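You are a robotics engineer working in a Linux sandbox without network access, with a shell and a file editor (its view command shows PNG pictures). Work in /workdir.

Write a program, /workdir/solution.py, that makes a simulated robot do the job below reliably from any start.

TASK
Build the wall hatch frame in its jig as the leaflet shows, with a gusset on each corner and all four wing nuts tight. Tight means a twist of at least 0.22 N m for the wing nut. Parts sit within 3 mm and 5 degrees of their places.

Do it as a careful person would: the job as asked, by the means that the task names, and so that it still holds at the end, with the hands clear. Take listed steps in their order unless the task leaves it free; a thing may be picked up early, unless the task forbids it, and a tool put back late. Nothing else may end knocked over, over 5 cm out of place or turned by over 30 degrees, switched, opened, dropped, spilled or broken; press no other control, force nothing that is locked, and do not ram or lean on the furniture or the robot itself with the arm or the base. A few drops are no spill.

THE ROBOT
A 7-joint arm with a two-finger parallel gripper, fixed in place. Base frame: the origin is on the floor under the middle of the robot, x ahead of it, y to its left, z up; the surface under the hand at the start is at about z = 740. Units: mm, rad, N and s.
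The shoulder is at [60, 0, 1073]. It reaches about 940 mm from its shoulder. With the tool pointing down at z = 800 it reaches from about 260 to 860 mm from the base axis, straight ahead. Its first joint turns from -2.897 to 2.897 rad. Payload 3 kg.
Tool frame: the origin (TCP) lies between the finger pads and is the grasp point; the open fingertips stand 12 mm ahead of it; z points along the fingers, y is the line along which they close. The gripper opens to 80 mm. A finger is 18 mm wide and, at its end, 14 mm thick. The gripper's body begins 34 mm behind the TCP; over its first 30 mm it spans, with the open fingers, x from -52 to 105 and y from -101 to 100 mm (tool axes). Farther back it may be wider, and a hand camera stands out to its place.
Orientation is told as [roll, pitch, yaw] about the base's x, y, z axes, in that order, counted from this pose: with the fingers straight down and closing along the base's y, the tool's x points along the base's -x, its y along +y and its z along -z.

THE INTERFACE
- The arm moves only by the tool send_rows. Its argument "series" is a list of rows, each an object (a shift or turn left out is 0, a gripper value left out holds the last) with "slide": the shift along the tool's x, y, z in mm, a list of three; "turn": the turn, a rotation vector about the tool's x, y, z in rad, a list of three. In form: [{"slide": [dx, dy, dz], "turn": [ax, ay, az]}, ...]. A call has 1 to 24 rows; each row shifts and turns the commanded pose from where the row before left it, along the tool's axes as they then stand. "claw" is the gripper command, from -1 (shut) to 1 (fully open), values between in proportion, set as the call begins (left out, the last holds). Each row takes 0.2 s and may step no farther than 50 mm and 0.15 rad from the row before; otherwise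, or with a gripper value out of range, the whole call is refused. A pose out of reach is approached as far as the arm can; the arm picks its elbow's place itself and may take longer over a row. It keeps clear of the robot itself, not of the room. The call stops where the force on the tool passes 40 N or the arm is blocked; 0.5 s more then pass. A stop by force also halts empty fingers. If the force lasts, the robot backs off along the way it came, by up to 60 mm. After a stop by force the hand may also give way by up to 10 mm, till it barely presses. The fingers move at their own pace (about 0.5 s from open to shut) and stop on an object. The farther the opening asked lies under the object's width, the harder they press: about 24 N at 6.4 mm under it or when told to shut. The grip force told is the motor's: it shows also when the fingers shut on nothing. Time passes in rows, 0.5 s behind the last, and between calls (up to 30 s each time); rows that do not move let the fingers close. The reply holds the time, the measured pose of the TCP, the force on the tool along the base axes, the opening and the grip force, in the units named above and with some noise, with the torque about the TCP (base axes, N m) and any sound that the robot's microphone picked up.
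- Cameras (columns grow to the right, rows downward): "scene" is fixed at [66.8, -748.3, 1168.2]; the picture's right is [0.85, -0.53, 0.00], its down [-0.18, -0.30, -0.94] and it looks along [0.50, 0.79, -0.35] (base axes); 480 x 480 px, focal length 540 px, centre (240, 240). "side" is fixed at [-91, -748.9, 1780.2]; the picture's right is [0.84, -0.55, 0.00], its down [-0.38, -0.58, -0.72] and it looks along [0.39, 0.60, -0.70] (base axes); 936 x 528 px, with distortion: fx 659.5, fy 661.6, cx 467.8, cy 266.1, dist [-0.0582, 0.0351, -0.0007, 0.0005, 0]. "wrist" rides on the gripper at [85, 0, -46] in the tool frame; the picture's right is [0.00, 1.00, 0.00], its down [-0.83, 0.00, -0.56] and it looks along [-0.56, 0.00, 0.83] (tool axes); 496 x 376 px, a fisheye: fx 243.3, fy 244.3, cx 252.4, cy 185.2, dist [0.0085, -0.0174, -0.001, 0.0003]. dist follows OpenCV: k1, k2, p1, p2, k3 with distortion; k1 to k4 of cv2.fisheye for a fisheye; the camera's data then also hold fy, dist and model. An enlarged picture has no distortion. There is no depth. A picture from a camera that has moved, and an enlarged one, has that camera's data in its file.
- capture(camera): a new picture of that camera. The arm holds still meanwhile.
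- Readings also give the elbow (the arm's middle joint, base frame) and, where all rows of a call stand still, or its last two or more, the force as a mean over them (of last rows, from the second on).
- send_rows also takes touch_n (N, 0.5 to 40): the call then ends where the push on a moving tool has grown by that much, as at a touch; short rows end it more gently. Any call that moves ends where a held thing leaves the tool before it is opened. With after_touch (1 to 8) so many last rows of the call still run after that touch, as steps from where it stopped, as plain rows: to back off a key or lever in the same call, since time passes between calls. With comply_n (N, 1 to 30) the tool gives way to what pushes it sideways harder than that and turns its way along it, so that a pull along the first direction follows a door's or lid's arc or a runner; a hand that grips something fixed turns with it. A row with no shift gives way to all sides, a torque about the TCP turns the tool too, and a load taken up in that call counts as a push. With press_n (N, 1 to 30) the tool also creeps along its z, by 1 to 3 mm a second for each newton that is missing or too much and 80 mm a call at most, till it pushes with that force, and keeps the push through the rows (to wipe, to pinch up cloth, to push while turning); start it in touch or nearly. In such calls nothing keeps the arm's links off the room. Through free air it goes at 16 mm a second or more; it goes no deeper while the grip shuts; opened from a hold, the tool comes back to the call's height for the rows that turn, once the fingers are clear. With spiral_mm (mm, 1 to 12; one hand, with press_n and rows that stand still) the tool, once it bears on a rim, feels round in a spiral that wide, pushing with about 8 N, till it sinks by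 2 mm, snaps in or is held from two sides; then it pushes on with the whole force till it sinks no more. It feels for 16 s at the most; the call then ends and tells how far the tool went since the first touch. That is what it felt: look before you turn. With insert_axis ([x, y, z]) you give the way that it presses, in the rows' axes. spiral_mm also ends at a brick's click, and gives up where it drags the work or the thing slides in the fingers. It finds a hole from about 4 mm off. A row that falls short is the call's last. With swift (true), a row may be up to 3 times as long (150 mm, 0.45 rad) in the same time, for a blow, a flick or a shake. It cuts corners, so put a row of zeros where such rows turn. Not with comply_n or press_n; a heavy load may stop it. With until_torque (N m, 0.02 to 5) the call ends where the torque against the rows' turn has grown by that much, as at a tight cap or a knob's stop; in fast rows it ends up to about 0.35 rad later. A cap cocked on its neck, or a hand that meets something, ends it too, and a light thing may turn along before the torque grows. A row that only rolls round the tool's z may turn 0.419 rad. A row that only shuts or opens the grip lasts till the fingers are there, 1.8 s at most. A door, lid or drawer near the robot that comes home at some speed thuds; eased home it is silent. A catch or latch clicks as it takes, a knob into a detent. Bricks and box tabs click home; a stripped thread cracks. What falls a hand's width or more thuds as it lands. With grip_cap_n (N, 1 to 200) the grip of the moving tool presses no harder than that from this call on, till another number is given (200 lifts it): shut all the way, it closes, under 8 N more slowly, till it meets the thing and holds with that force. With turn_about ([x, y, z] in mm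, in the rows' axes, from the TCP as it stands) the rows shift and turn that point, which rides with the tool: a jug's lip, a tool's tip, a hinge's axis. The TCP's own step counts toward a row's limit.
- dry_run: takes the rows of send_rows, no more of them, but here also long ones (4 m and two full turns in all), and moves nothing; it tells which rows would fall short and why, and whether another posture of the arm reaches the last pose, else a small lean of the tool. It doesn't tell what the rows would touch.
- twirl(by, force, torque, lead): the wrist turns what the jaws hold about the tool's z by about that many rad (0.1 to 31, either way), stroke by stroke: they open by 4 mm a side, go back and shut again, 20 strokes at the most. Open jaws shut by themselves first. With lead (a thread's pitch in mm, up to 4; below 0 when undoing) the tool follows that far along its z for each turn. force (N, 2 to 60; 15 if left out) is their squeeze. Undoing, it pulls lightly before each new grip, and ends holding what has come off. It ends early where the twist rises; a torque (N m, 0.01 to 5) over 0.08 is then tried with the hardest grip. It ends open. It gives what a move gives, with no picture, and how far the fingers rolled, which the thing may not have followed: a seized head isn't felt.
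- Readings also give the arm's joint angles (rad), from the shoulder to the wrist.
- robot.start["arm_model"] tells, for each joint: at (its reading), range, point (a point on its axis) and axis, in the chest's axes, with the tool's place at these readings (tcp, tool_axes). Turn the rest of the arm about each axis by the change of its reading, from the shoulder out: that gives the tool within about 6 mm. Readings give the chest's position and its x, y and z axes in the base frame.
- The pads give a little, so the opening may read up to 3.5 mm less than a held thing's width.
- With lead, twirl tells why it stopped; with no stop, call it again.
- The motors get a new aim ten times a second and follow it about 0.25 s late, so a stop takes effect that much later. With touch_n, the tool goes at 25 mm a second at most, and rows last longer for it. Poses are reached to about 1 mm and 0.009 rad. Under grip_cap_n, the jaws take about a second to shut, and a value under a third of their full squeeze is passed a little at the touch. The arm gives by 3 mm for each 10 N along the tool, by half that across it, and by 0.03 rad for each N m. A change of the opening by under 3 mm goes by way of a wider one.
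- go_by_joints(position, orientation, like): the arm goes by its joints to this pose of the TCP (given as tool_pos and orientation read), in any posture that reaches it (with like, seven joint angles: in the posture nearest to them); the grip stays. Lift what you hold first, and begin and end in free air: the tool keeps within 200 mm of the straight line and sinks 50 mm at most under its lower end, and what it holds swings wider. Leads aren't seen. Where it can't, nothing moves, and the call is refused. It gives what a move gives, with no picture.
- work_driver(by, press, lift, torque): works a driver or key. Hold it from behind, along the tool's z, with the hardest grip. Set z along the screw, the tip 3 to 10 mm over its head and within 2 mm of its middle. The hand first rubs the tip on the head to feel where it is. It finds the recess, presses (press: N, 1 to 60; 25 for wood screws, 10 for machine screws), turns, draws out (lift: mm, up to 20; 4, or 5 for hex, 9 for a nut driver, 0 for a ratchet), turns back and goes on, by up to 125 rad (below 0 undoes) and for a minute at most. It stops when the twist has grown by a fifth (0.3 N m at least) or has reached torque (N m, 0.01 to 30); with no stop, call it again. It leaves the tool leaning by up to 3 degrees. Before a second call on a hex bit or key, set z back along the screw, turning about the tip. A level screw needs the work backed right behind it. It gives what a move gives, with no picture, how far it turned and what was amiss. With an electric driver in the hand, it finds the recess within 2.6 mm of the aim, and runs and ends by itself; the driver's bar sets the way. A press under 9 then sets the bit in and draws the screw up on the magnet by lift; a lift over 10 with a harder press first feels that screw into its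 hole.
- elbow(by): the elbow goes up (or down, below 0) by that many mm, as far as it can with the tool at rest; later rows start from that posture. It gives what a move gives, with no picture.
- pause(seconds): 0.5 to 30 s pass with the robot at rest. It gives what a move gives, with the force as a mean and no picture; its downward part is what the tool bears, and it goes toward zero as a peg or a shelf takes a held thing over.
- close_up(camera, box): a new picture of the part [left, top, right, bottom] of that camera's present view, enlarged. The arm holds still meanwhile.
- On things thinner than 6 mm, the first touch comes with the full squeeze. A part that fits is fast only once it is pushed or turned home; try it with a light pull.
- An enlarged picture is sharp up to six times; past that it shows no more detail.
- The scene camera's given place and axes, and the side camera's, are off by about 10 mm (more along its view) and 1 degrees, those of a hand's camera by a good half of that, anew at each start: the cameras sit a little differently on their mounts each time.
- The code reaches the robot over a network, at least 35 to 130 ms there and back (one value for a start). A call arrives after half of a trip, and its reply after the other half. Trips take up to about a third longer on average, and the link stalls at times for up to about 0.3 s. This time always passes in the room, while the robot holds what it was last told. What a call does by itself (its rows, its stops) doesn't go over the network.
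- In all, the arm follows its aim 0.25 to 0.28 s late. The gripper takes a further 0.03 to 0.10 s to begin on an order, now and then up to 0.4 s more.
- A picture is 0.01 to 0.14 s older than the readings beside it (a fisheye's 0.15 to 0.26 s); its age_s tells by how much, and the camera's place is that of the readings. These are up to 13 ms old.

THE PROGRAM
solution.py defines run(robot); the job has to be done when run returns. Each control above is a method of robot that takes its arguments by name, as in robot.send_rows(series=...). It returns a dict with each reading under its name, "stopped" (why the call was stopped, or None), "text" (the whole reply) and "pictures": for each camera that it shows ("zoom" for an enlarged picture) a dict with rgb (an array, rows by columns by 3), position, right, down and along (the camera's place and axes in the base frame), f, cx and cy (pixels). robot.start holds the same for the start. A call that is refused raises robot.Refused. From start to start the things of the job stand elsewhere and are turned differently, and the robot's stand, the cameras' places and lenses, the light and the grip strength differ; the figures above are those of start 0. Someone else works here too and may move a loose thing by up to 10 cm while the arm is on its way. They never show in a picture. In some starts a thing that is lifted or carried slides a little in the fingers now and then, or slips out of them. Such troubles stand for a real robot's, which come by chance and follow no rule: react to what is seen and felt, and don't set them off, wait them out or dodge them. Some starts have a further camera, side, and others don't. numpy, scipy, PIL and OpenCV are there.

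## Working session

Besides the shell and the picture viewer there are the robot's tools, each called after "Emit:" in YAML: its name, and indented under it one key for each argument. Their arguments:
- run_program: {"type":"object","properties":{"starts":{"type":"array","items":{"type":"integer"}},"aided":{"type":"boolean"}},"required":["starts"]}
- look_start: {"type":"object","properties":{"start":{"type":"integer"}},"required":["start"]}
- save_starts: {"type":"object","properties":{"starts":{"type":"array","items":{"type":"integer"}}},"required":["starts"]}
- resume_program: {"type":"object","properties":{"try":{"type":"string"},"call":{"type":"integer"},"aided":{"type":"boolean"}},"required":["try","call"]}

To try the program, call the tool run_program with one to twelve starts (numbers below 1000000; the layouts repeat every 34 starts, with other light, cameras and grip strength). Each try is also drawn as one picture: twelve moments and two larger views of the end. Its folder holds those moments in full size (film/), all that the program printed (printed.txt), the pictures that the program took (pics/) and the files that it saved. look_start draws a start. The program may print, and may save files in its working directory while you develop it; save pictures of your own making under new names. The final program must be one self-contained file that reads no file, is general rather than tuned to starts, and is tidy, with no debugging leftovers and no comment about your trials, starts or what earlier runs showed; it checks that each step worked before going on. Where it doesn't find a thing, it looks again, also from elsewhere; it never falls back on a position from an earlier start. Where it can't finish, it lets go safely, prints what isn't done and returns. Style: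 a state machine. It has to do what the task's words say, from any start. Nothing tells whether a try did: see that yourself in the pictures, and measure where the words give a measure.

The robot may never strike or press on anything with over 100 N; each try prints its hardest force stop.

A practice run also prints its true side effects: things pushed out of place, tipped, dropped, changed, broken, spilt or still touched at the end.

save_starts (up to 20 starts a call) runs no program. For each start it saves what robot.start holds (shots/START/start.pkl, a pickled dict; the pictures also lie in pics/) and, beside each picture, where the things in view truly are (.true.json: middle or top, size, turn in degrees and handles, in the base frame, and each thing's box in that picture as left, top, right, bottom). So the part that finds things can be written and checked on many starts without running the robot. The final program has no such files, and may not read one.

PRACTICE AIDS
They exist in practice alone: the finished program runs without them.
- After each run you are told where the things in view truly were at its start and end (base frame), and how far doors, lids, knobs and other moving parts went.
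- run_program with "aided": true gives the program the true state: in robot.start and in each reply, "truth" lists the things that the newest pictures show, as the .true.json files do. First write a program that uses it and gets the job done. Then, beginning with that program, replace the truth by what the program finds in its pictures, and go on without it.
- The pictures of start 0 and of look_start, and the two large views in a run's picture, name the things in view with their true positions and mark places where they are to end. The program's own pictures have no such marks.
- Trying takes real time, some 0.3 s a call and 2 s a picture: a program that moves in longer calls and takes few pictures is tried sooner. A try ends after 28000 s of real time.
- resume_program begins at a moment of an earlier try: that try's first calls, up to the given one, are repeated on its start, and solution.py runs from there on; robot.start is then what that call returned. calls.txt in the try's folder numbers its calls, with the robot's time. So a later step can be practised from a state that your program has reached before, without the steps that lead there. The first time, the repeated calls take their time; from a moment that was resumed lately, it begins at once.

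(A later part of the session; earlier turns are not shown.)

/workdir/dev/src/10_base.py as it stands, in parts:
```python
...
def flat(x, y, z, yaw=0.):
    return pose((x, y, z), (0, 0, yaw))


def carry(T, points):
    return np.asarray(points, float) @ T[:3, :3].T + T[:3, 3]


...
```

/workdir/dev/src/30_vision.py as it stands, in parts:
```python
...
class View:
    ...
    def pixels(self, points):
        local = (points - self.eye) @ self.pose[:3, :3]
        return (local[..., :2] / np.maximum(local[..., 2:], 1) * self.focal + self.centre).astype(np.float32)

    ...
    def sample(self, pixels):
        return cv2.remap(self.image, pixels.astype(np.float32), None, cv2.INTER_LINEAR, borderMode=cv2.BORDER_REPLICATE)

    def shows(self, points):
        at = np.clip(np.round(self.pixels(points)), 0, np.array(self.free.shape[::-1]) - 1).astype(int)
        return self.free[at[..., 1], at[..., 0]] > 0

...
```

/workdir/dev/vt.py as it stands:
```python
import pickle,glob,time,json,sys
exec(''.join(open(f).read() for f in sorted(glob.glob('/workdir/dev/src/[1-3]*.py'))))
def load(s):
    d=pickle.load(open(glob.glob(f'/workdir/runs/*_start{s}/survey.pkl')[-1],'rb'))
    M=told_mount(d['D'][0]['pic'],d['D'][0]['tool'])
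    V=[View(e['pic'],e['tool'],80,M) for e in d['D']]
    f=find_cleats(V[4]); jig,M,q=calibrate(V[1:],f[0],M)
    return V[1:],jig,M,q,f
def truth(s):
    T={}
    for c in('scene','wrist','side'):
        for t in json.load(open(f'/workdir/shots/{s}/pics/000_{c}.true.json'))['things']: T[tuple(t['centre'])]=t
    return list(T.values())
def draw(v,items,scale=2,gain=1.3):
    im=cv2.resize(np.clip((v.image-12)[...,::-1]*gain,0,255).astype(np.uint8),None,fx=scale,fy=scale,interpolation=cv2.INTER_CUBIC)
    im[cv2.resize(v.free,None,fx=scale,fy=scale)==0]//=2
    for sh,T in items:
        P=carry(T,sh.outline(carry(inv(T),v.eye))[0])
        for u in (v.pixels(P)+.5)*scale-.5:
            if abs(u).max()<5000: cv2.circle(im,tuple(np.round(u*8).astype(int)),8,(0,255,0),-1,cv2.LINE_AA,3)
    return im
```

```bash
cd /workdir/dev; cat > a9.py <<'E'
from vt import *
rows=[]
for z in (32,76):
  out=[]
  for s in (3,5,7,15,16):
    V,jig,M,q,f=load(s); bench=jig@flat(0,0,-12)
    P=carry(bench,np.stack(np.meshgrid(np.arange(330,640,1.),np.arange(200,-240,-1.),[z]),-1)[:,:,0])
    acc=0;w=1e-3
    for v in V[9:11]:
        k=v.shows(P)[...,None]; acc=acc+v.sample(v.pixels(P))*k; w=w+k
    im=np.clip((acc/w-12)*1.4,0,255).astype(np.uint8)[...,::-1].copy()
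    for x in range(350,640,50): cv2.line(im,(x-330,0),(x-330,440),(0,150,0)); cv2.putText(im,str(x),(x-340,10),0,.35,(0,255,255))
    for y in range(-200,200,50): cv2.line(im,(0,200-y),(310,200-y),(0,150,0)); cv2.putText(im,str(y),(0,200-y),0,.35,(0,255,255))
    out.append(im)
  rows.append(np.hstack(out))
cv2.imwrite('m.png',np.vstack(rows))
E
python3 a9.py
```

```text
(no output)
```

View /workdir/dev/m.png

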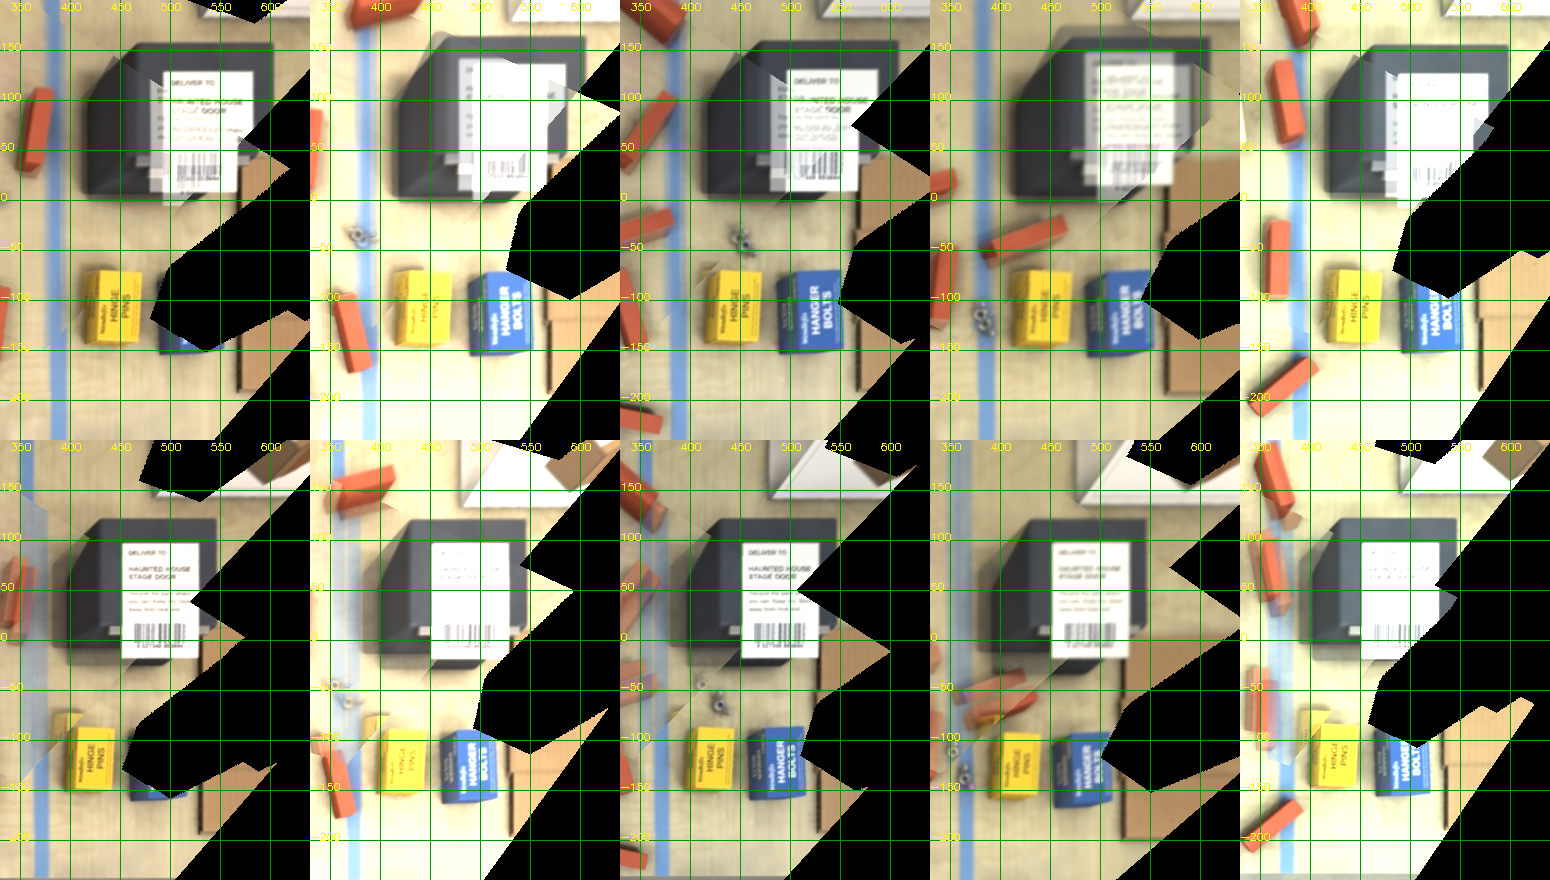

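```bash
cd /workdir; ls; ls dev dev/src; wc -l dev/src/*; cat dev/src/10_base.py dev/src/20_shapes.py dev/src/25_hand.py
```

```text
dev
pics
runs
shots
solution.py
start0
dev:
a1.py
a2.py
a3.py
a4.py
a5.py
a5.txt
a6.py
a7.py
a8.py
a9.py
cal0.npy
g0.py
g1.py
g2.py
g3.py
g4.py
g5.py
j1.py
j2.py
jig0.pkl
jigs.pkl
l0.png
l13.png
l9.png
layouts.pkl
lib0.py
m.png
m2.png
mo.py
mont.py
src
t1.py
t2.py
t3.py
t4.py
t5.py
vis0.py
vt.py

dev/src:
10_base.py
20_shapes.py
25_hand.py
30_vision.py
32_parts.py
40_arm.py
50_plan.py
  120 dev/src/10_base.py
  153 dev/src/20_shapes.py
   11 dev/src/25_hand.py
  192 dev/src/30_vision.py
  125 dev/src/32_parts.py
  107 dev/src/40_arm.py
  144 dev/src/50_plan.py
  852 total
"""Builds the wall hatch frame in its jig.  Lengths are in mm, angles in rad; poses are 4 x 4 matrices."""
import itertools

import cv2
import numpy as np
from numpy.linalg import inv, norm
from scipy.spatial.transform import Rotation

PI = np.pi
UP = np.array([0., 0., 1.])
SIGNS = (-1, 1)


# ---------------------------------------------------------------- poses

def pose(at=(0, 0, 0), turn=(0, 0, 0)):
    T = np.eye(4)
    T[:3, :3] = Rotation.from_rotvec(turn).as_matrix()
    T[:3, 3] = at
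    return T


def flat(x, y, z, yaw=0.):
    return pose((x, y, z), (0, 0, yaw))


def carry(T, points):
    return np.asarray(points, float) @ T[:3, :3].T + T[:3, 3]


def shifted(T, by):
    return pose(by) @ T


def turn_of(T):
    return Rotation.from_matrix(T[:3, :3]).as_rotvec()


def yaw_of(T):
    return np.arctan2(T[1, 0], T[0, 0])


def wrap(angle, period=2 * PI):
    return (angle + period / 2) % period - period / 2


def unit(v):
    return v / (norm(v, axis=-1, keepdims=True) + 1e-12)


FINGERS_DOWN = np.diag([-1., 1., -1., 1.])


def tool_pose(at, yaw, pitch=0., roll=0.):
    T = pose(at)
    T[:3, :3] = Rotation.from_euler('xyz', [roll, pitch, yaw]).as_matrix()
    return T @ FINGERS_DOWN


def tool_angles(T):
    """Yaw, pitch and roll of a tool pose."""
    return Rotation.from_matrix((T @ FINGERS_DOWN)[:3, :3]).as_euler('xyz')[::-1]


def robust_step(J, r, weight, scale, sigma, offset=0.):
    """Least-squares step that cancels the residuals r; those far beyond `scale` count little.
    The unknowns, now at `offset`, are expected within `sigma` of zero."""
    prior = 1 / np.square(sigma)
    x = np.zeros(J.shape[1])
    for _ in range(5):
        w = weight / (1 + ((r + J @ x) / scale) ** 2)
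        x = -np.linalg.solve(J.T @ (J * w[:, None]) + np.diag(prior), J.T @ (w * r) + prior * offset)
    return x


# ---------------------------------------------------------------- boxes: rows are three axes, centre, half sizes

def boxes(*spans):
    """Boxes from spans (x0, x1, y0, y1, z0, z1)."""
    B = np.array(spans, float).reshape(-1, 3, 2)
    return np.concatenate([np.tile(np.eye(3), (len(B), 1, 1)), B.mean(2)[:, None], np.ptp(B, axis=2)[:, None] / 2], 1)


def moved(T, B):
    out = B.copy()
    out[:, :4] = B[:, :4] @ T[:3, :3].T
    out[:, 3] += T[:3, 3]
    return out


def corners(B):
    signs = np.array(list(itertools.product(SIGNS, repeat=3)))
    return (B[:, None, 3] + (signs * B[:, None, 4]) @ B[:, :3]).reshape(-1, 3)


def gap(A, B, far=40.):
    """Least distance between two sets of boxes by separating axes, up to `far`; below zero they overlap."""
    apart = A[:, None, 3] - B[None, :, 3]
    near = (abs(np.einsum('abj,bij->abi', apart, B[:, :3])) - B[None, :, 4]).max(2) - norm(A[:, None, 4], axis=2) < far
    i, j = np.nonzero(near)
    if not len(i):
        return far
    a, b = A[i], B[j]
    cross = np.cross(a[:, :3, None], b[:, None, :3] + 1e-6 * np.array([1, 2, 3])).reshape(-1, 9, 3)
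    axes = np.concatenate([a[:, :3], b[:, :3], unit(cross)], 1)
    spans = sum(abs(axes @ c[:, :3].transpose(0, 2, 1)) @ c[:, 4, :, None] for c in (a, b))
    return min(far, (abs(axes @ apart[i, j, :, None]) - spans).max(1).min())


def hidden(B, eye, points):
    """Which of the points the boxes hide from the eye."""
    if not len(B) or not len(points):
        return np.zeros(len(points), bool)
    length = norm(eye - points, axis=1, keepdims=True)
    axes = B[:, :3].reshape(-1, 3).T
    way = ((eye - points) / length @ axes).reshape(len(points), -1, 3)
    way[abs(way) < 1e-9] = 1e-9
    middle = ((B[:, :3] @ B[:, 3, :, None])[..., 0] - (points @ axes).reshape(way.shape)) / way
    half = B[:, 4] / abs(way)
    return (np.minimum((middle + half).min(2), length) - np.maximum((middle - half).max(2), 1.5) > 0.6).any(1)


# ---------------------------------------------------------------- shapes

class Shape:
    """A thing's edges as sample points (place, direction, the two faces' normals, rounding, convex or not),
    its upright round posts, and boxes that fill it."""

    def __init__(self, pitch=4.):
        self.pitch = pitch
        self.edges = np.zeros((0, 14))
        self.posts = []
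        self.solid = boxes()

    def edge(self, a, b, face1, face2, rounding=0., convex=True):
        length = norm(b - a)
        n = min(30, max(2, round(length / self.pitch)))
        margin = min(1.5 / length, 0.2)
        rows = [np.r_[a + (b - a) * f, (b - a) / length, face1, face2, rounding, convex]
                for f in margin + (1 - 2 * margin) * (np.arange(n) + .5) / n]
        self.edges = np.vstack([self.edges, rows])

    def ring(self, x, y, z, radius, facing=1, n=12):
        for t in np.arange(n) * 2 * PI / n:
            c, s = np.cos(t), np.sin(t)
            row = np.r_[x + radius * c, y + radius * s, z, -s, c, 0, UP * facing, UP * facing, 0, 1]
            self.edges = np.vstack([self.edges, row])
        return self

    def post(self, x, y, radius, z0, z1, n=8):
        self.posts.append((x, y, radius, z0, z1))
        return self.ring(x, y, z1, radius, n=n)

    def prism(self, outline, through, rounding=0.2):
        """A convex outline swept along the vector `through`."""
        outline, through = np.array(outline, float), np.array(through, float)
        ends = np.roll(outline, -1, 0)
        sides = unit(np.cross(ends - outline, through))
        sides *= np.sign(sides[0] @ (outline[0] - outline.mean(0)))
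        for a, b, side, before in zip(outline, ends, sides, np.roll(sides, 1, 0)):
            self.edge(a, b, -unit(through), side, rounding)
            self.edge(a + through, b + through, unit(through), side, rounding)
            if side @ before < 0.8 and norm(through) > 5:
                self.edge(a, a + through, side, before, rounding)
        return self

    def block(self, span, cuts=(), rounding=0.8):
        """A box with boxes cut out of it."""
        B = np.array([span, *cuts], float).reshape(-1, 3, 2)
        grid = [np.unique(B[:, k]) for k in range(3)]
        middles = np.stack(np.meshgrid(*[(g[1:] + g[:-1]) / 2 for g in grid], indexing='ij'), -1)
        full = np.ones(middles.shape[:3], bool)
        for cut in B[1:]:
            full &= ~((middles > cut[:, 0]) & (middles < cut[:, 1])).all(-1)
        for j, k in np.ndindex(full.shape[1:]):
            for filled, i0, i1 in runs(full[:, j, k]):
                if filled:
                    self.fill((*grid[0][[i0, i1]], *grid[1][j:j + 2], *grid[2][k:k + 2]))
        E = np.eye(3)
        for w in range(3):
            u, v = (w + 1) % 3, (w + 2) % 3
            cells = np.pad(full, 1).transpose(w, u, v)[1:-1]
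            for i, j in np.ndindex(len(grid[u]), len(grid[v])):
                for around, m0, m1 in runs(map(tuple, cells[:, i:i + 2, j:j + 2].reshape(-1, 4))):
                    if sum(around) in (1, 3):
                        convex = sum(around) == 1
                        a, b = divmod(around.index(convex), 2)
                        base, out = E[u] * grid[u][i] + E[v] * grid[v][j], 1 if convex else -1
                        self.edge(base + E[w] * grid[w][m0], base + E[w] * grid[w][m1], E[u] * (1 - 2 * a) * out,
                                  E[v] * (1 - 2 * b) * out, rounding * convex, convex)
        return self

    def fill(self, *spans):
        self.solid = np.vstack([self.solid, boxes(*spans)])
        return self

    def outline(self, eye):
        """Points and directions of the edges that face the eye, and which of them are silhouettes."""
        P, along, face1, face2, rounding, convex = np.split(self.edges, [3, 6, 9, 12, 13], 1)
        sight = unit(eye - P)
        facing = np.sort([(sight * face1).sum(1), (sight * face2).sum(1)], 0)
        shown = np.where(convex[:, 0] > 0, facing[1], facing[0]) > 0.1
        rim, between = facing[0] <= 0, face1 + face2
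        grazing = unit(np.cross(along, sight))
        grazing *= np.sign((grazing * between).sum(1, keepdims=True))
        P = P + rounding * (np.where(rim[:, None], grazing, unit(between)) - between)
        found = [np.c_[P, along, rim][shown]]
        for x, y, radius, z0, z1 in self.posts:
            side = radius * unit(np.array([y - eye[1], eye[0] - x, 0]))
            found += [[np.r_[s * side + (x, y, z), UP, 1] for s in SIGNS for z in np.arange(z0 + 1, z1, 2.5)]]
        found = np.vstack(found)
        found = found[~hidden(self.solid, eye, found[:, :3])]
        return found[:, :3], found[:, 3:6], found[:, 6] > 0


def runs(values):
    """Each run of equal values, with its first index and the one past its last."""
    start = 0
    for value, group in itertools.groupby(values):
        end = start + len(list(group))
        yield value, start, end
        start = end


PLATE, HALF, TALL = 12., 9.5, 38.            # the plate's thickness; half width and height of the frame's timber
RAIL_Y, END_X, INNER_X, GROOVE_Y, DOWEL_X = 90.5, 130.5, 43.5, 33.9, 104.5
BOLT_TOP, GUSSET_THICK = 57., 12.
GUSSET_HOLE = np.array([-15.5, -15.5, 0.])
CLEATS = np.array([(a * x, b * y, dx, dy) for a in SIGNS for b in SIGNS
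                   for x, y, dx, dy in ((87, 74.5, 16, 6), (87, 106.5, 16, 6), (147.5, 90.5, 7, 12))])


def jig_shape():
    """Its origin is the middle of the plate's top."""
    shape = Shape(6).block((-160, 160, -120, 120, -PLATE, 0), rounding=0.5)
    for x, y, dx, dy in CLEATS:
        shape.block((x - dx, x + dx, y - dy, y + dy, 0, 10), rounding=1.8)
    return shape


def rail_shape():
    shape = Shape().block((-140, 140, -HALF, HALF, 0, TALL),
                          [(s * x - 10, s * x + 10, -HALF, HALF, 19, TALL) for s in SIGNS for x in (INNER_X, 130)])
    for s in SIGNS:
        shape.post(s * END_X, 0, 2.9, 21, BOLT_TOP).post(s * DOWEL_X, 0, 4, TALL, 46)
    return shape


def stud_shape(grooves, holes=()):
    """Grooves are given as their x and the side they are on."""
    shape = Shape().block((-100, 100, -HALF, HALF, 0, TALL),
                          [(s * 90 - 10, s * 90 + 10, -HALF, HALF, 0, 19) for s in SIGNS]
                          + [(x - 10, x + 10, *sorted((side * 4.5, side * HALF)), 12, TALL) for x, side in grooves])
    for x in holes:
        shape.ring(x, 0, TALL, 3.9).ring(x, 0, 19, 3.9, -1)
    return shape


def gusset_shape():
    outline = (-25, -25), (24.5, -25), (24.5, 2), (2, 24.5), (-25, 24.5)
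    shape = Shape().prism([(x, y, 0) for x, y in outline], UP * GUSSET_THICK)
    for x, y, radius in (*GUSSET_HOLE[:2], 3.8), (10.5, -15.5, 4.7), (-15.5, 10.5, 4.7):
        shape.ring(x, y, GUSSET_THICK, radius).ring(x, y, 0, radius, -1)
    return shape.fill((-24.5, 24, -24.5, 2, 0, 12), (-24.5, 2, -24.5, 24, 0, 12), (0, 13, 0, 13, 0, 12))


def nut_shape():
    shape = Shape(2.5).post(0, 0, 6.8, 0, 9, 24).ring(0, 0, 9, 3.4, n=20)
    for s in SIGNS:
        wing = (6.5, 4), (10, 5), (16, 11.5), (16.5, 15), (14.5, 18), (9.5, 18), (5, 9)
        shape.prism([(s * x, -1.5, z) for x, z in wing], (0, 3, 0))
        shape.fill((*sorted((s * 8.5, s * 15)), -1.3, 1.3, 10, 17))
    return shape.fill((-5, 5, -4.5, 4.5, 0, 8.5))


def finger_boxes(width):
    """The fingers in the tool frame; they grow thicker toward the hand."""
    steps = (9, 14, -6, 12), (9, 18, -12, -6), (10.5, 22, -18, -12), (10.5, 26, -34, -18)
    return boxes(*[(-x, x, *sorted((s * width / 2, s * (width / 2 + thick))), z0, z1)
                   for s in SIGNS for x, thick, z0, z1 in steps])


HAND_BODY = boxes((-22, 22, -93, 93, -42, -34), (-32, 32, -101, 101, -100, -40), (-53, -28, -35, 35, -100, -45),
                  (28, 111, -18, 18, -100, -38), (-60, 60, -60, 60, -290, -100))
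```

```bash
cd /workdir; cat dev/src/30_vision.py dev/src/32_parts.py
```

```text
# ---------------------------------------------------------------- pictures

class View:
    """An undistorted picture of the hand camera, which sits at `mount` on the tool."""

    def __init__(self, picture, tool, width, mount):
        self.focal, self.centre = picture['f'], np.array([picture['cx'], picture['cy']]) - 0.5
        self.image = cv2.GaussianBlur(picture['rgb'].astype(np.float32) + 12, (0, 0), 0.7)
        self.tool, self.width = tool, width
        self.set_mount(mount)

    def set_mount(self, mount):
        self.pose = self.tool @ mount
        self.eye = self.pose[:3, 3]
        self.free = np.ones(self.image.shape[:2], np.uint8)
        for box in moved(self.tool, np.vstack([finger_boxes(self.width), HAND_BODY[:1]])):
            cv2.fillConvexPoly(self.free, cv2.convexHull(self.pixels(corners(box[None])).astype(np.int32)), 0)
        self.free = cv2.erode(self.free, np.ones((7, 7), np.uint8), borderValue=0)

    def depth(self, points):
        return (points - self.eye) @ self.pose[:3, 2]

    def pixels(self, points):
        local = (points - self.eye) @ self.pose[:3, :3]
        return (local[..., :2] / np.maximum(local[..., 2:], 1) * self.focal + self.centre).astype(np.float32)

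    def rays(self, pixels):
        return unit(np.c_[(pixels - self.centre) / self.focal, np.ones(len(pixels))] @ self.pose[:3, :3].T)

    def on_level(self, pixels, z):
        rays = self.rays(pixels)
        return self.eye + rays * (z - self.eye[2]) / np.minimum(rays[:, 2:], -0.01)

    def sample(self, pixels):
        return cv2.remap(self.image, pixels.astype(np.float32), None, cv2.INTER_LINEAR, borderMode=cv2.BORDER_REPLICATE)

    def shows(self, points):
        at = np.clip(np.round(self.pixels(points)), 0, np.array(self.free.shape[::-1]) - 1).astype(int)
        return self.free[at[..., 1], at[..., 0]] > 0

    def match(self, shape, T, reach, others, rims_only=False):
        """Looks up to `reach` to both sides of each visible edge point of the shape for an edge in the picture.
        Gives the points, the normals of the sight planes, the points' distances from the edges, and weights."""
        P, along, rim = shape.outline(carry(inv(T), self.eye))
        P, along = carry(T, P), along @ T[:3, :3].T
        normal = np.cross(along, unit(P - self.eye))
        keep = self.shows(P) & (norm(normal, axis=1) > 0.3) & (rim | (not rims_only))
        keep[keep] = ~hidden(others, self.eye, P[keep])
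        P, along, normal = P[keep], along[keep], unit(normal[keep])
        if not len(P):
            return P, normal, np.zeros(0), np.zeros(0)
        pixel = np.median(self.depth(P)) / self.focal
        reach = max(reach, 1.5 * pixel)
        offsets = np.arange(-np.ceil(2 * reach / pixel) - 2, np.ceil(2 * reach / pixel) + 2.5) * pixel / 2
        across = P[:, None] + normal[:, None] * offsets[:, None]
        profile = sum(self.sample(self.pixels(across + k * pixel * along[:, None])) for k in (-1, 0, 1))
        slope = norm(profile[:, 2:] - profile[:, :-2], axis=2) / profile.mean((1, 2))[:, None]
        left, middle, right, offsets = slope[:, :-2], slope[:, 1:-1], slope[:, 2:], offsets[2:-2]
        merit = np.where((middle >= left) & (middle > right), middle * np.exp(-(offsets / reach) ** 2), 0)
        best = np.arange(len(P)), merit.argmax(1)
        a, b, c = left[best], middle[best], right[best]
        at = offsets[best[1]] + np.clip(0.5 * (a - c) / np.minimum(a - 2 * b + c, -1e-6), -1, 1) * pixel / 2
        return P, normal, -at, np.minimum(b / 0.15, 1) * (merit[best] > 0.025)


def twist_rows(points, normals, frame):
    """How the points move along their normals per shift and turn of the frame."""
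    return np.c_[normals @ frame[:3, :3], np.cross(points - frame[:3, 3], normals) @ frame[:3, :3]]


ON_LEVEL = np.array([20, 20, 0.01, 1e-5, 1e-5, 0.5])      # how free a fit is in each shift and turn
ANY_WAY = np.array([20, 20, 20, 0.5, 0.5, 0.5])


def fit(shape, T, views, others=boxes(), freedom=ON_LEVEL, axes=np.eye(4), reaches=(4, 3, 2, 1.2, 0.8)):
    """Moves the pose T till the shape's edges lie on those of the views.  Gives the pose and the share that do."""
    total = np.zeros(6)
    middle = shape.edges[:, :3].mean(0)
    views = [view for view in views if view.shows(carry(T, shape.edges[:, :3])).any()]
    for reach in reaches:
        found = [view.match(shape, T, reach, others) for view in views]
        if sum(len(f[0]) for f in found) < 15:
            return T, 0.
        P, normal, distance, weight = (np.concatenate(column) for column in zip(*found))
        frame = shifted(axes, carry(T, middle) - axes[:3, 3])
        J = twist_rows(P, normal, frame)
        x = robust_step(J, distance, weight, max(0.2, reach / 4), freedom, total)
        total += x
        T = frame @ pose(x[:3], x[3:]) @ inv(frame) @ T
    pixel = np.concatenate([view.depth(f[0]) / view.focal for view, f in zip(views, found)])
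    return T, np.mean(np.sqrt(weight) * np.exp(-((distance + J @ x) / np.hypot(0.6, 0.6 * pixel)) ** 2))


# ---------------------------------------------------------------- the jig, and the hand camera's true place

JIG = jig_shape()
TABLE_Z = 740.


def told_mount(picture, tool):
    u, _, vt = np.linalg.svd(np.stack([picture[k] for k in ('right', 'down', 'along')], 1))
    camera = pose(picture['position'])
    camera[:3, :3] = u @ vt
    return inv(tool) @ camera


def yellowness(colours):
    return np.log(colours) @ np.float32([0.5, 0.5, -1])


def spot_jig(picture, cell=5., n=44):
    """The jig's rough pose in any camera's picture, from its blue plate and yellow cleats, and how well they match."""
    axis = np.arange(-1000, 1000, cell)
    points = np.stack(np.meshgrid(axis, axis, [TABLE_Z + PLATE + 5]), -1)[:, :, 0]
    local = (points - picture['position']) @ np.stack([picture[k] for k in ('right', 'down', 'along')], 1)
    off_axis = np.arctan2(norm(local[..., :2], axis=2), local[..., 2])
    spread = off_axis if picture.get('model') == 'fisheye' else np.tan(np.minimum(off_axis, 1.5))
    pixels = unit(local[..., :2]) * spread[..., None] * picture['f'] + (picture['cx'], picture['cy'])
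    shown = ((pixels > 1) & (pixels < np.array(picture['rgb'].shape[1::-1]) - 2)).all(2) & (off_axis < 1.05)
    plan = cv2.remap(yellowness(picture['rgb'] + np.float32(12)), pixels.astype(np.float32), None, cv2.INTER_LINEAR)
    plan[~shown] = np.median(plan[shown]) if shown.any() else 0
    plan += np.random.default_rng(0).normal(0, 0.02, plan.shape)
    patch = np.stack(np.meshgrid(*[np.arange(-n, n + 1) * cell] * 2, [0]), -1)[:, :, 0]
    best = flat(600, 0, TABLE_Z + PLATE), 0.
    for yaw in np.radians(np.arange(0, 180, 3)):
        local = carry(flat(0, 0, 0, -yaw), patch)[..., :2]
        template = -0.45 * (abs(local) < (160, 120)).all(-1)
        template[(abs(local[:, :, None] - CLEATS[:, :2]) < CLEATS[:, 2:] + 1).all(-1).any(-1)] = 0.6
        template = cv2.GaussianBlur(template.astype(np.float32), (0, 0), 1)
        _, score, _, (i, j) = cv2.minMaxLoc(cv2.matchTemplate(plan, template, cv2.TM_CCOEFF_NORMED))
        x, y = axis[i + n], axis[j + n]
        if score > best[1] and 300 < np.hypot(x, y) < 900:
            best = flat(x, y, TABLE_Z + PLATE, yaw - PI * (y * np.cos(yaw) < x * np.sin(yaw))), score
    return best


def jig_guesses(pictures):
    """Rough poses of the jig, first those on which most cameras agree."""
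    found = [spot_jig(picture) for picture in pictures]
    support = [score + sum(s for U, s in found if norm((U - T)[:3, 3]) < 90) for T, score in found]
    return [found[i][0] for i in np.argsort(support)[::-1] if support[i] > 0.9]


def find_cleats(view):
    """Yellow spots of the view that form the pattern of the jig's cleats: the jig's pose, the cleats' places
    in it and the spots' pixels.  None if there are too few."""
    yellow = yellowness(view.image)
    yellow -= cv2.morphologyEx(yellow, cv2.MORPH_OPEN, np.ones((45, 45), np.uint8))
    _, _, stats, pixels = cv2.connectedComponentsWithStats(((yellow > 0.7) * view.free).astype(np.uint8))
    spots = view.on_level(pixels, TABLE_Z + PLATE + 7)
    area = stats[:, 4] * (view.depth(spots) / view.focal) ** 2
    keep = (area > 150) & (area < 1000) & (stats[:, 4] > 8)
    pixels, spots, cleats = pixels[keep], spots[keep, :2] @ [1, 1j], CLEATS[:, :2] @ [1, 1j]
    best, most = None, 6.
    for (a, b), (c, d) in itertools.product(itertools.combinations(spots, 2), itertools.permutations(cleats, 2)):
        turn = (b - a) / (d - c)
        if abs(d - c) > 140 and abs(abs(turn) - 1) < 0.1:
            middle = a - turn * c
            miss = abs((middle + turn * cleats)[:, None] - spots)
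            count = np.exp(-(miss.min(1) / 8) ** 2).sum()
            if count > most and (1j * turn / middle).real > 0:
                seen = miss.min(1) < 8
                most, best = count, (flat(middle.real, middle.imag, TABLE_Z + PLATE, np.angle(turn)),
                                     np.c_[CLEATS[seen, :2], np.full(seen.sum(), 7.)], pixels[miss.argmin(1)[seen]])
    return best


def calibrate(views, jig, mount):
    """From views of the jig from several places and turns of the hand: the jig's pose, the camera's mount, and
    how well the two fit."""
    freedom = np.array([30, 30, 0.01, 1e-5, 1e-5, 0.3, 30, 30, 30, 0.1, 0.1, 0.1])
    cleats = [find_cleats(view) for view in views]
    for reach in (None, None, None, 3, 2, 1.5, 1, 0.8):
        rows = []
        for view, seen in zip(views, cleats):
            if reach:
                P, normal, distance, weight = view.match(JIG, jig, reach, boxes(), rims_only=True)
            elif seen:
                P = np.tile(carry(jig, seen[1]), (2, 1))
                normal = np.vstack([unit(np.cross(view.rays(seen[2]), view.pose[:3, k])) for k in (0, 1)])
                distance, weight = ((P - view.eye) * normal).sum(1), np.ones(len(P))
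            else:
                continue
            rows.append(np.c_[twist_rows(P, normal, jig), -twist_rows(P, normal, view.pose), distance, weight])
        rows = np.vstack(rows)
        x = robust_step(rows[:, :12], rows[:, 12], rows[:, 13], max(0.2, reach / 4) if reach else 4, freedom)
        jig, mount = jig @ pose(x[:3], x[3:6]), mount @ pose(x[6:9], x[9:])
        for view in views:
            view.set_mount(mount)
    return jig, mount, np.mean(abs(rows[:, 12]) < 0.5)


# ---------------------------------------------------------------- the parts, and how to find them

class Kind:
    """A kind of part.  Its tint is log red/green and log green/blue, less those of the plate."""

    def __init__(self, name, count, shape, tint, spread, period, bulk):
        self.name, self.count, self.shape, self.period, self.bulk = name, count, shape, period, bulk
        self.tint, self.spread = np.float32(tint), np.float32(spread)
        self.inside = corners(shape.solid * np.array([1, 1, 1, 1, 0.5])[:, None])
        self.radius = norm(shape.edges[:, :2], axis=1).max()


BAR = (-100, 100, -HALF, HALF, 0, TALL)
RAIL = Kind('rail', 2, rail_shape(), (0.11, 0.31), (0.07, 0.12), PI,
            boxes((-140, 140, -HALF, HALF, 0, TALL), *[(s * x - 4, s * x + 4, -4, 4, 0, z) for s in SIGNS
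                                                      for x, z in ((END_X, BOLT_TOP), (DOWEL_X, 46))]))
END_STUD = Kind('end stud', 2, stud_shape([(-GROOVE_Y, 1), (GROOVE_Y, 1)], (-RAIL_Y, RAIL_Y)),
                (0.35, 0.54), (0.13, 0.15), 2 * PI, boxes(BAR))
INNER_STUD = Kind('inner stud', 2, stud_shape([(-GROOVE_Y, 1), (GROOVE_Y, 1), (0, -1)]),
                  (0.10, 0.29), (0.07, 0.12), 2 * PI, boxes(BAR))
BLOCK = Kind('block', 5, Shape().block((-38.5, 38.5, -HALF, HALF, 0, 26)), (0.62, 0.31), (0.17, 0.15), PI,
             boxes((-38.5, 38.5, -HALF, HALF, 0, 26)))
GUSSET = Kind('gusset', 4, gusset_shape(), (0.24, 0.26), (0.08, 0.12), 2 * PI, gusset_shape().solid)
NUT = Kind('wing nut', 4, nut_shape(), (0.04, 0.08), (0.06, 0.09), PI,
           boxes((-16.5, 16.5, -1.5, 1.5, 4, 18), (-6.8, 6.8, -6.8, 6.8, 0, 9)))
KINDS = RAIL, END_STUD, INNER_STUD, BLOCK, GUSSET, NUT            # in the leaflet's order
LEAFLET_LEAN = pose(turn=(-0.463, 0, 0))
LEAFLET = Kind('leaflet', 1, Shape(12).prism(carry(LEAFLET_LEAN, [(-210, 0, 0), (210, 0, 0), (210, 0, 297), (-210, 0, 297)]),
                                             (0, 1, 0), 0).fill((-210, 210, 0, 8, -1, 1)),
               (0.02, 0.04), (0.06, 0.1), 2 * PI, moved(LEAFLET_LEAN, boxes((-213, 213, -1, 30, 0, 300))))


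def tint_of(colours):
    return np.log(colours) @ np.float32([[1, 0], [-1, 1], [0, -1]])


def likeness(kind, tints):
    return np.exp(-np.square((tints - kind.tint) / kind.spread).sum(-1))


def tint_share(kind, T, views, others, white):
    """How much of the part, if it is at T, shows its colour."""
    P, shares = carry(T, kind.inside), [np.zeros(1)]
    for view in views:
        shown = view.shows(P) & ~hidden(others, view.eye, P)
        shares.append(likeness(kind, tint_of(view.sample(view.pixels(P[None]))[0]) - white)[shown])
    return np.concatenate(shares).mean()


def plan_maps(kind, views, points, white):
    """The views laid over each other on a level grid: its edges by doubled direction, and where the colour fits."""
    total, weights = np.zeros((*points.shape[:2], 3), np.float32), 0.05
    for view in views:
        colours = view.sample(view.pixels(points))
        weight = view.shows(points) * np.square(unit(view.eye - points)[..., 2:3].clip(0))[..., 0] ** 2
        dy, dx = np.gradient(np.log(colours), axis=(0, 1))
        edges = np.stack([(dx * dx - dy * dy).sum(2), (2 * dx * dy).sum(2)], -1)
        edges /= (dx * dx + dy * dy).sum(2, keepdims=True) + 0.004
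        total += weight[..., None] * np.dstack([edges, likeness(kind, tint_of(colours) - white)])
        weights = weights + weight
    return (total / weights[..., None]).astype(np.float32)


def plan_template(kind, T, level, cell):
    """What plan_maps should show, at that level, of a part at T."""
    n = int(kind.radius / cell) + 6
    P, along, _ = kind.shape.outline(carry(inv(T), UP * 1e4))
    P, along = carry(T, P), along @ T[:3, :3].T
    keep = (abs(P[:, 2] - level) < 2.1) & (abs(along[:, 2]) < 0.2)
    (i, j), doubled = np.round(P[keep, :2] / cell).astype(int).T + n, 2 * np.arctan2(along[keep, 0], -along[keep, 1])
    template = np.zeros((2 * n + 1, 2 * n + 1, 3), np.float32)
    np.add.at(template[..., :2], (j, i), np.c_[np.cos(doubled), np.sin(doubled)] / len(i))
    face = np.zeros(template.shape[:2], np.uint8)
    for box in moved(T, kind.shape.solid):
        points = corners(box[None])
        if points[:, 2].min() < level:
            cv2.fillConvexPoly(face, cv2.convexHull(np.round((points[:, :2] / cell + n) * 4).astype(np.int32)), 1, shift=2)
    around = cv2.dilate(face, np.ones((9, 9), np.uint8)) - cv2.dilate(face, np.ones((3, 3), np.uint8))
    template[..., 2] = 0.5 * (face / face.sum() - around / around.sum())
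    return template


def candidates(kind, rest, views, frame, span, white, most, yaws=None):
    """The likeliest poses of a part that rests as `rest` on the frame's level, within its span (x0, x1, y0, y1)."""
    upright = rest[2, 2] > 0.9
    by_hub = kind is NUT and upright                    # a nut is told by its round hub, and its turn found after
    level = 9 if by_hub else carry(rest, corners(kind.shape.solid))[:, 2].max()
    cell, margin = 1. if kind is NUT else 2., kind.radius + 12
    xs, ys = np.arange(span[0] - margin, span[1] + margin, cell), np.arange(span[2] - margin, span[3] + margin, cell)
    maps = plan_maps(kind, views, carry(frame, np.stack(np.meshgrid(xs, ys, [level]), -1)[:, :, 0]), white)
    if yaws is None:
        period = kind.period if upright else 2 * PI
        yaws = np.linspace(0, period, int(period * kind.radius / 3.5), endpoint=False)
    best, best_yaw = -9., 0.
    for yaw in yaws[:1] if by_hub else yaws:
        template = plan_template(kind, flat(0, 0, 0, yaw) @ rest, level, cell)
        score = cv2.matchTemplate(maps, template, cv2.TM_CCORR)
        best, best_yaw = np.maximum(best, score), np.where(score > best, yaw, best_yaw)
    rows, columns = np.nonzero(best == cv2.dilate(best, np.ones((9, 9), np.uint8)))
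    n = len(template) // 2
    for j, i in sorted(zip(rows, columns), key=lambda at: -best[at])[:most]:
        T = frame @ flat(xs[i + n], ys[j + n], 0, best_yaw[j, i]) @ rest
        if by_hub:
            T = max((T @ flat(0, 0, 0, yaw) for yaw in yaws), key=lambda T: fit(kind.shape, T, views, reaches=[1.5])[1])
        yield T


def rate(kind, T, views, others, white, **options):
    """The pose fitted to the views, and its merit: the share of edges that fit, less if the colour is wrong."""
    T, share = fit(kind.shape, T, views, others, **options)
    return T, share * min(1, tint_share(kind, T, views, others, white) / 0.25)


def plate_tint(views, jig):
    P = carry(jig, np.stack(np.meshgrid(*[np.arange(-60, 61, 20)] * 2, [0]), -1).reshape(-1, 3))
    return np.median(np.vstack([tint_of(view.sample(view.pixels(P[None]))[0])[view.shows(P)] for view in views]), 0)


def find_leaflet(views, bench, white):
    found = []
    for T in candidates(LEAFLET, np.eye(4), views, bench, (-300, 300, 125, 350), white, 3, np.arange(-0.5, 0.5, 0.015)):
        found += [fit(LEAFLET.shape, T @ flat(dx, 0, 0), views, reaches=(8, 5, 3, 2)) for dx in (-12, 0, 12)]
    return max(found, key=lambda f: f[1])
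```

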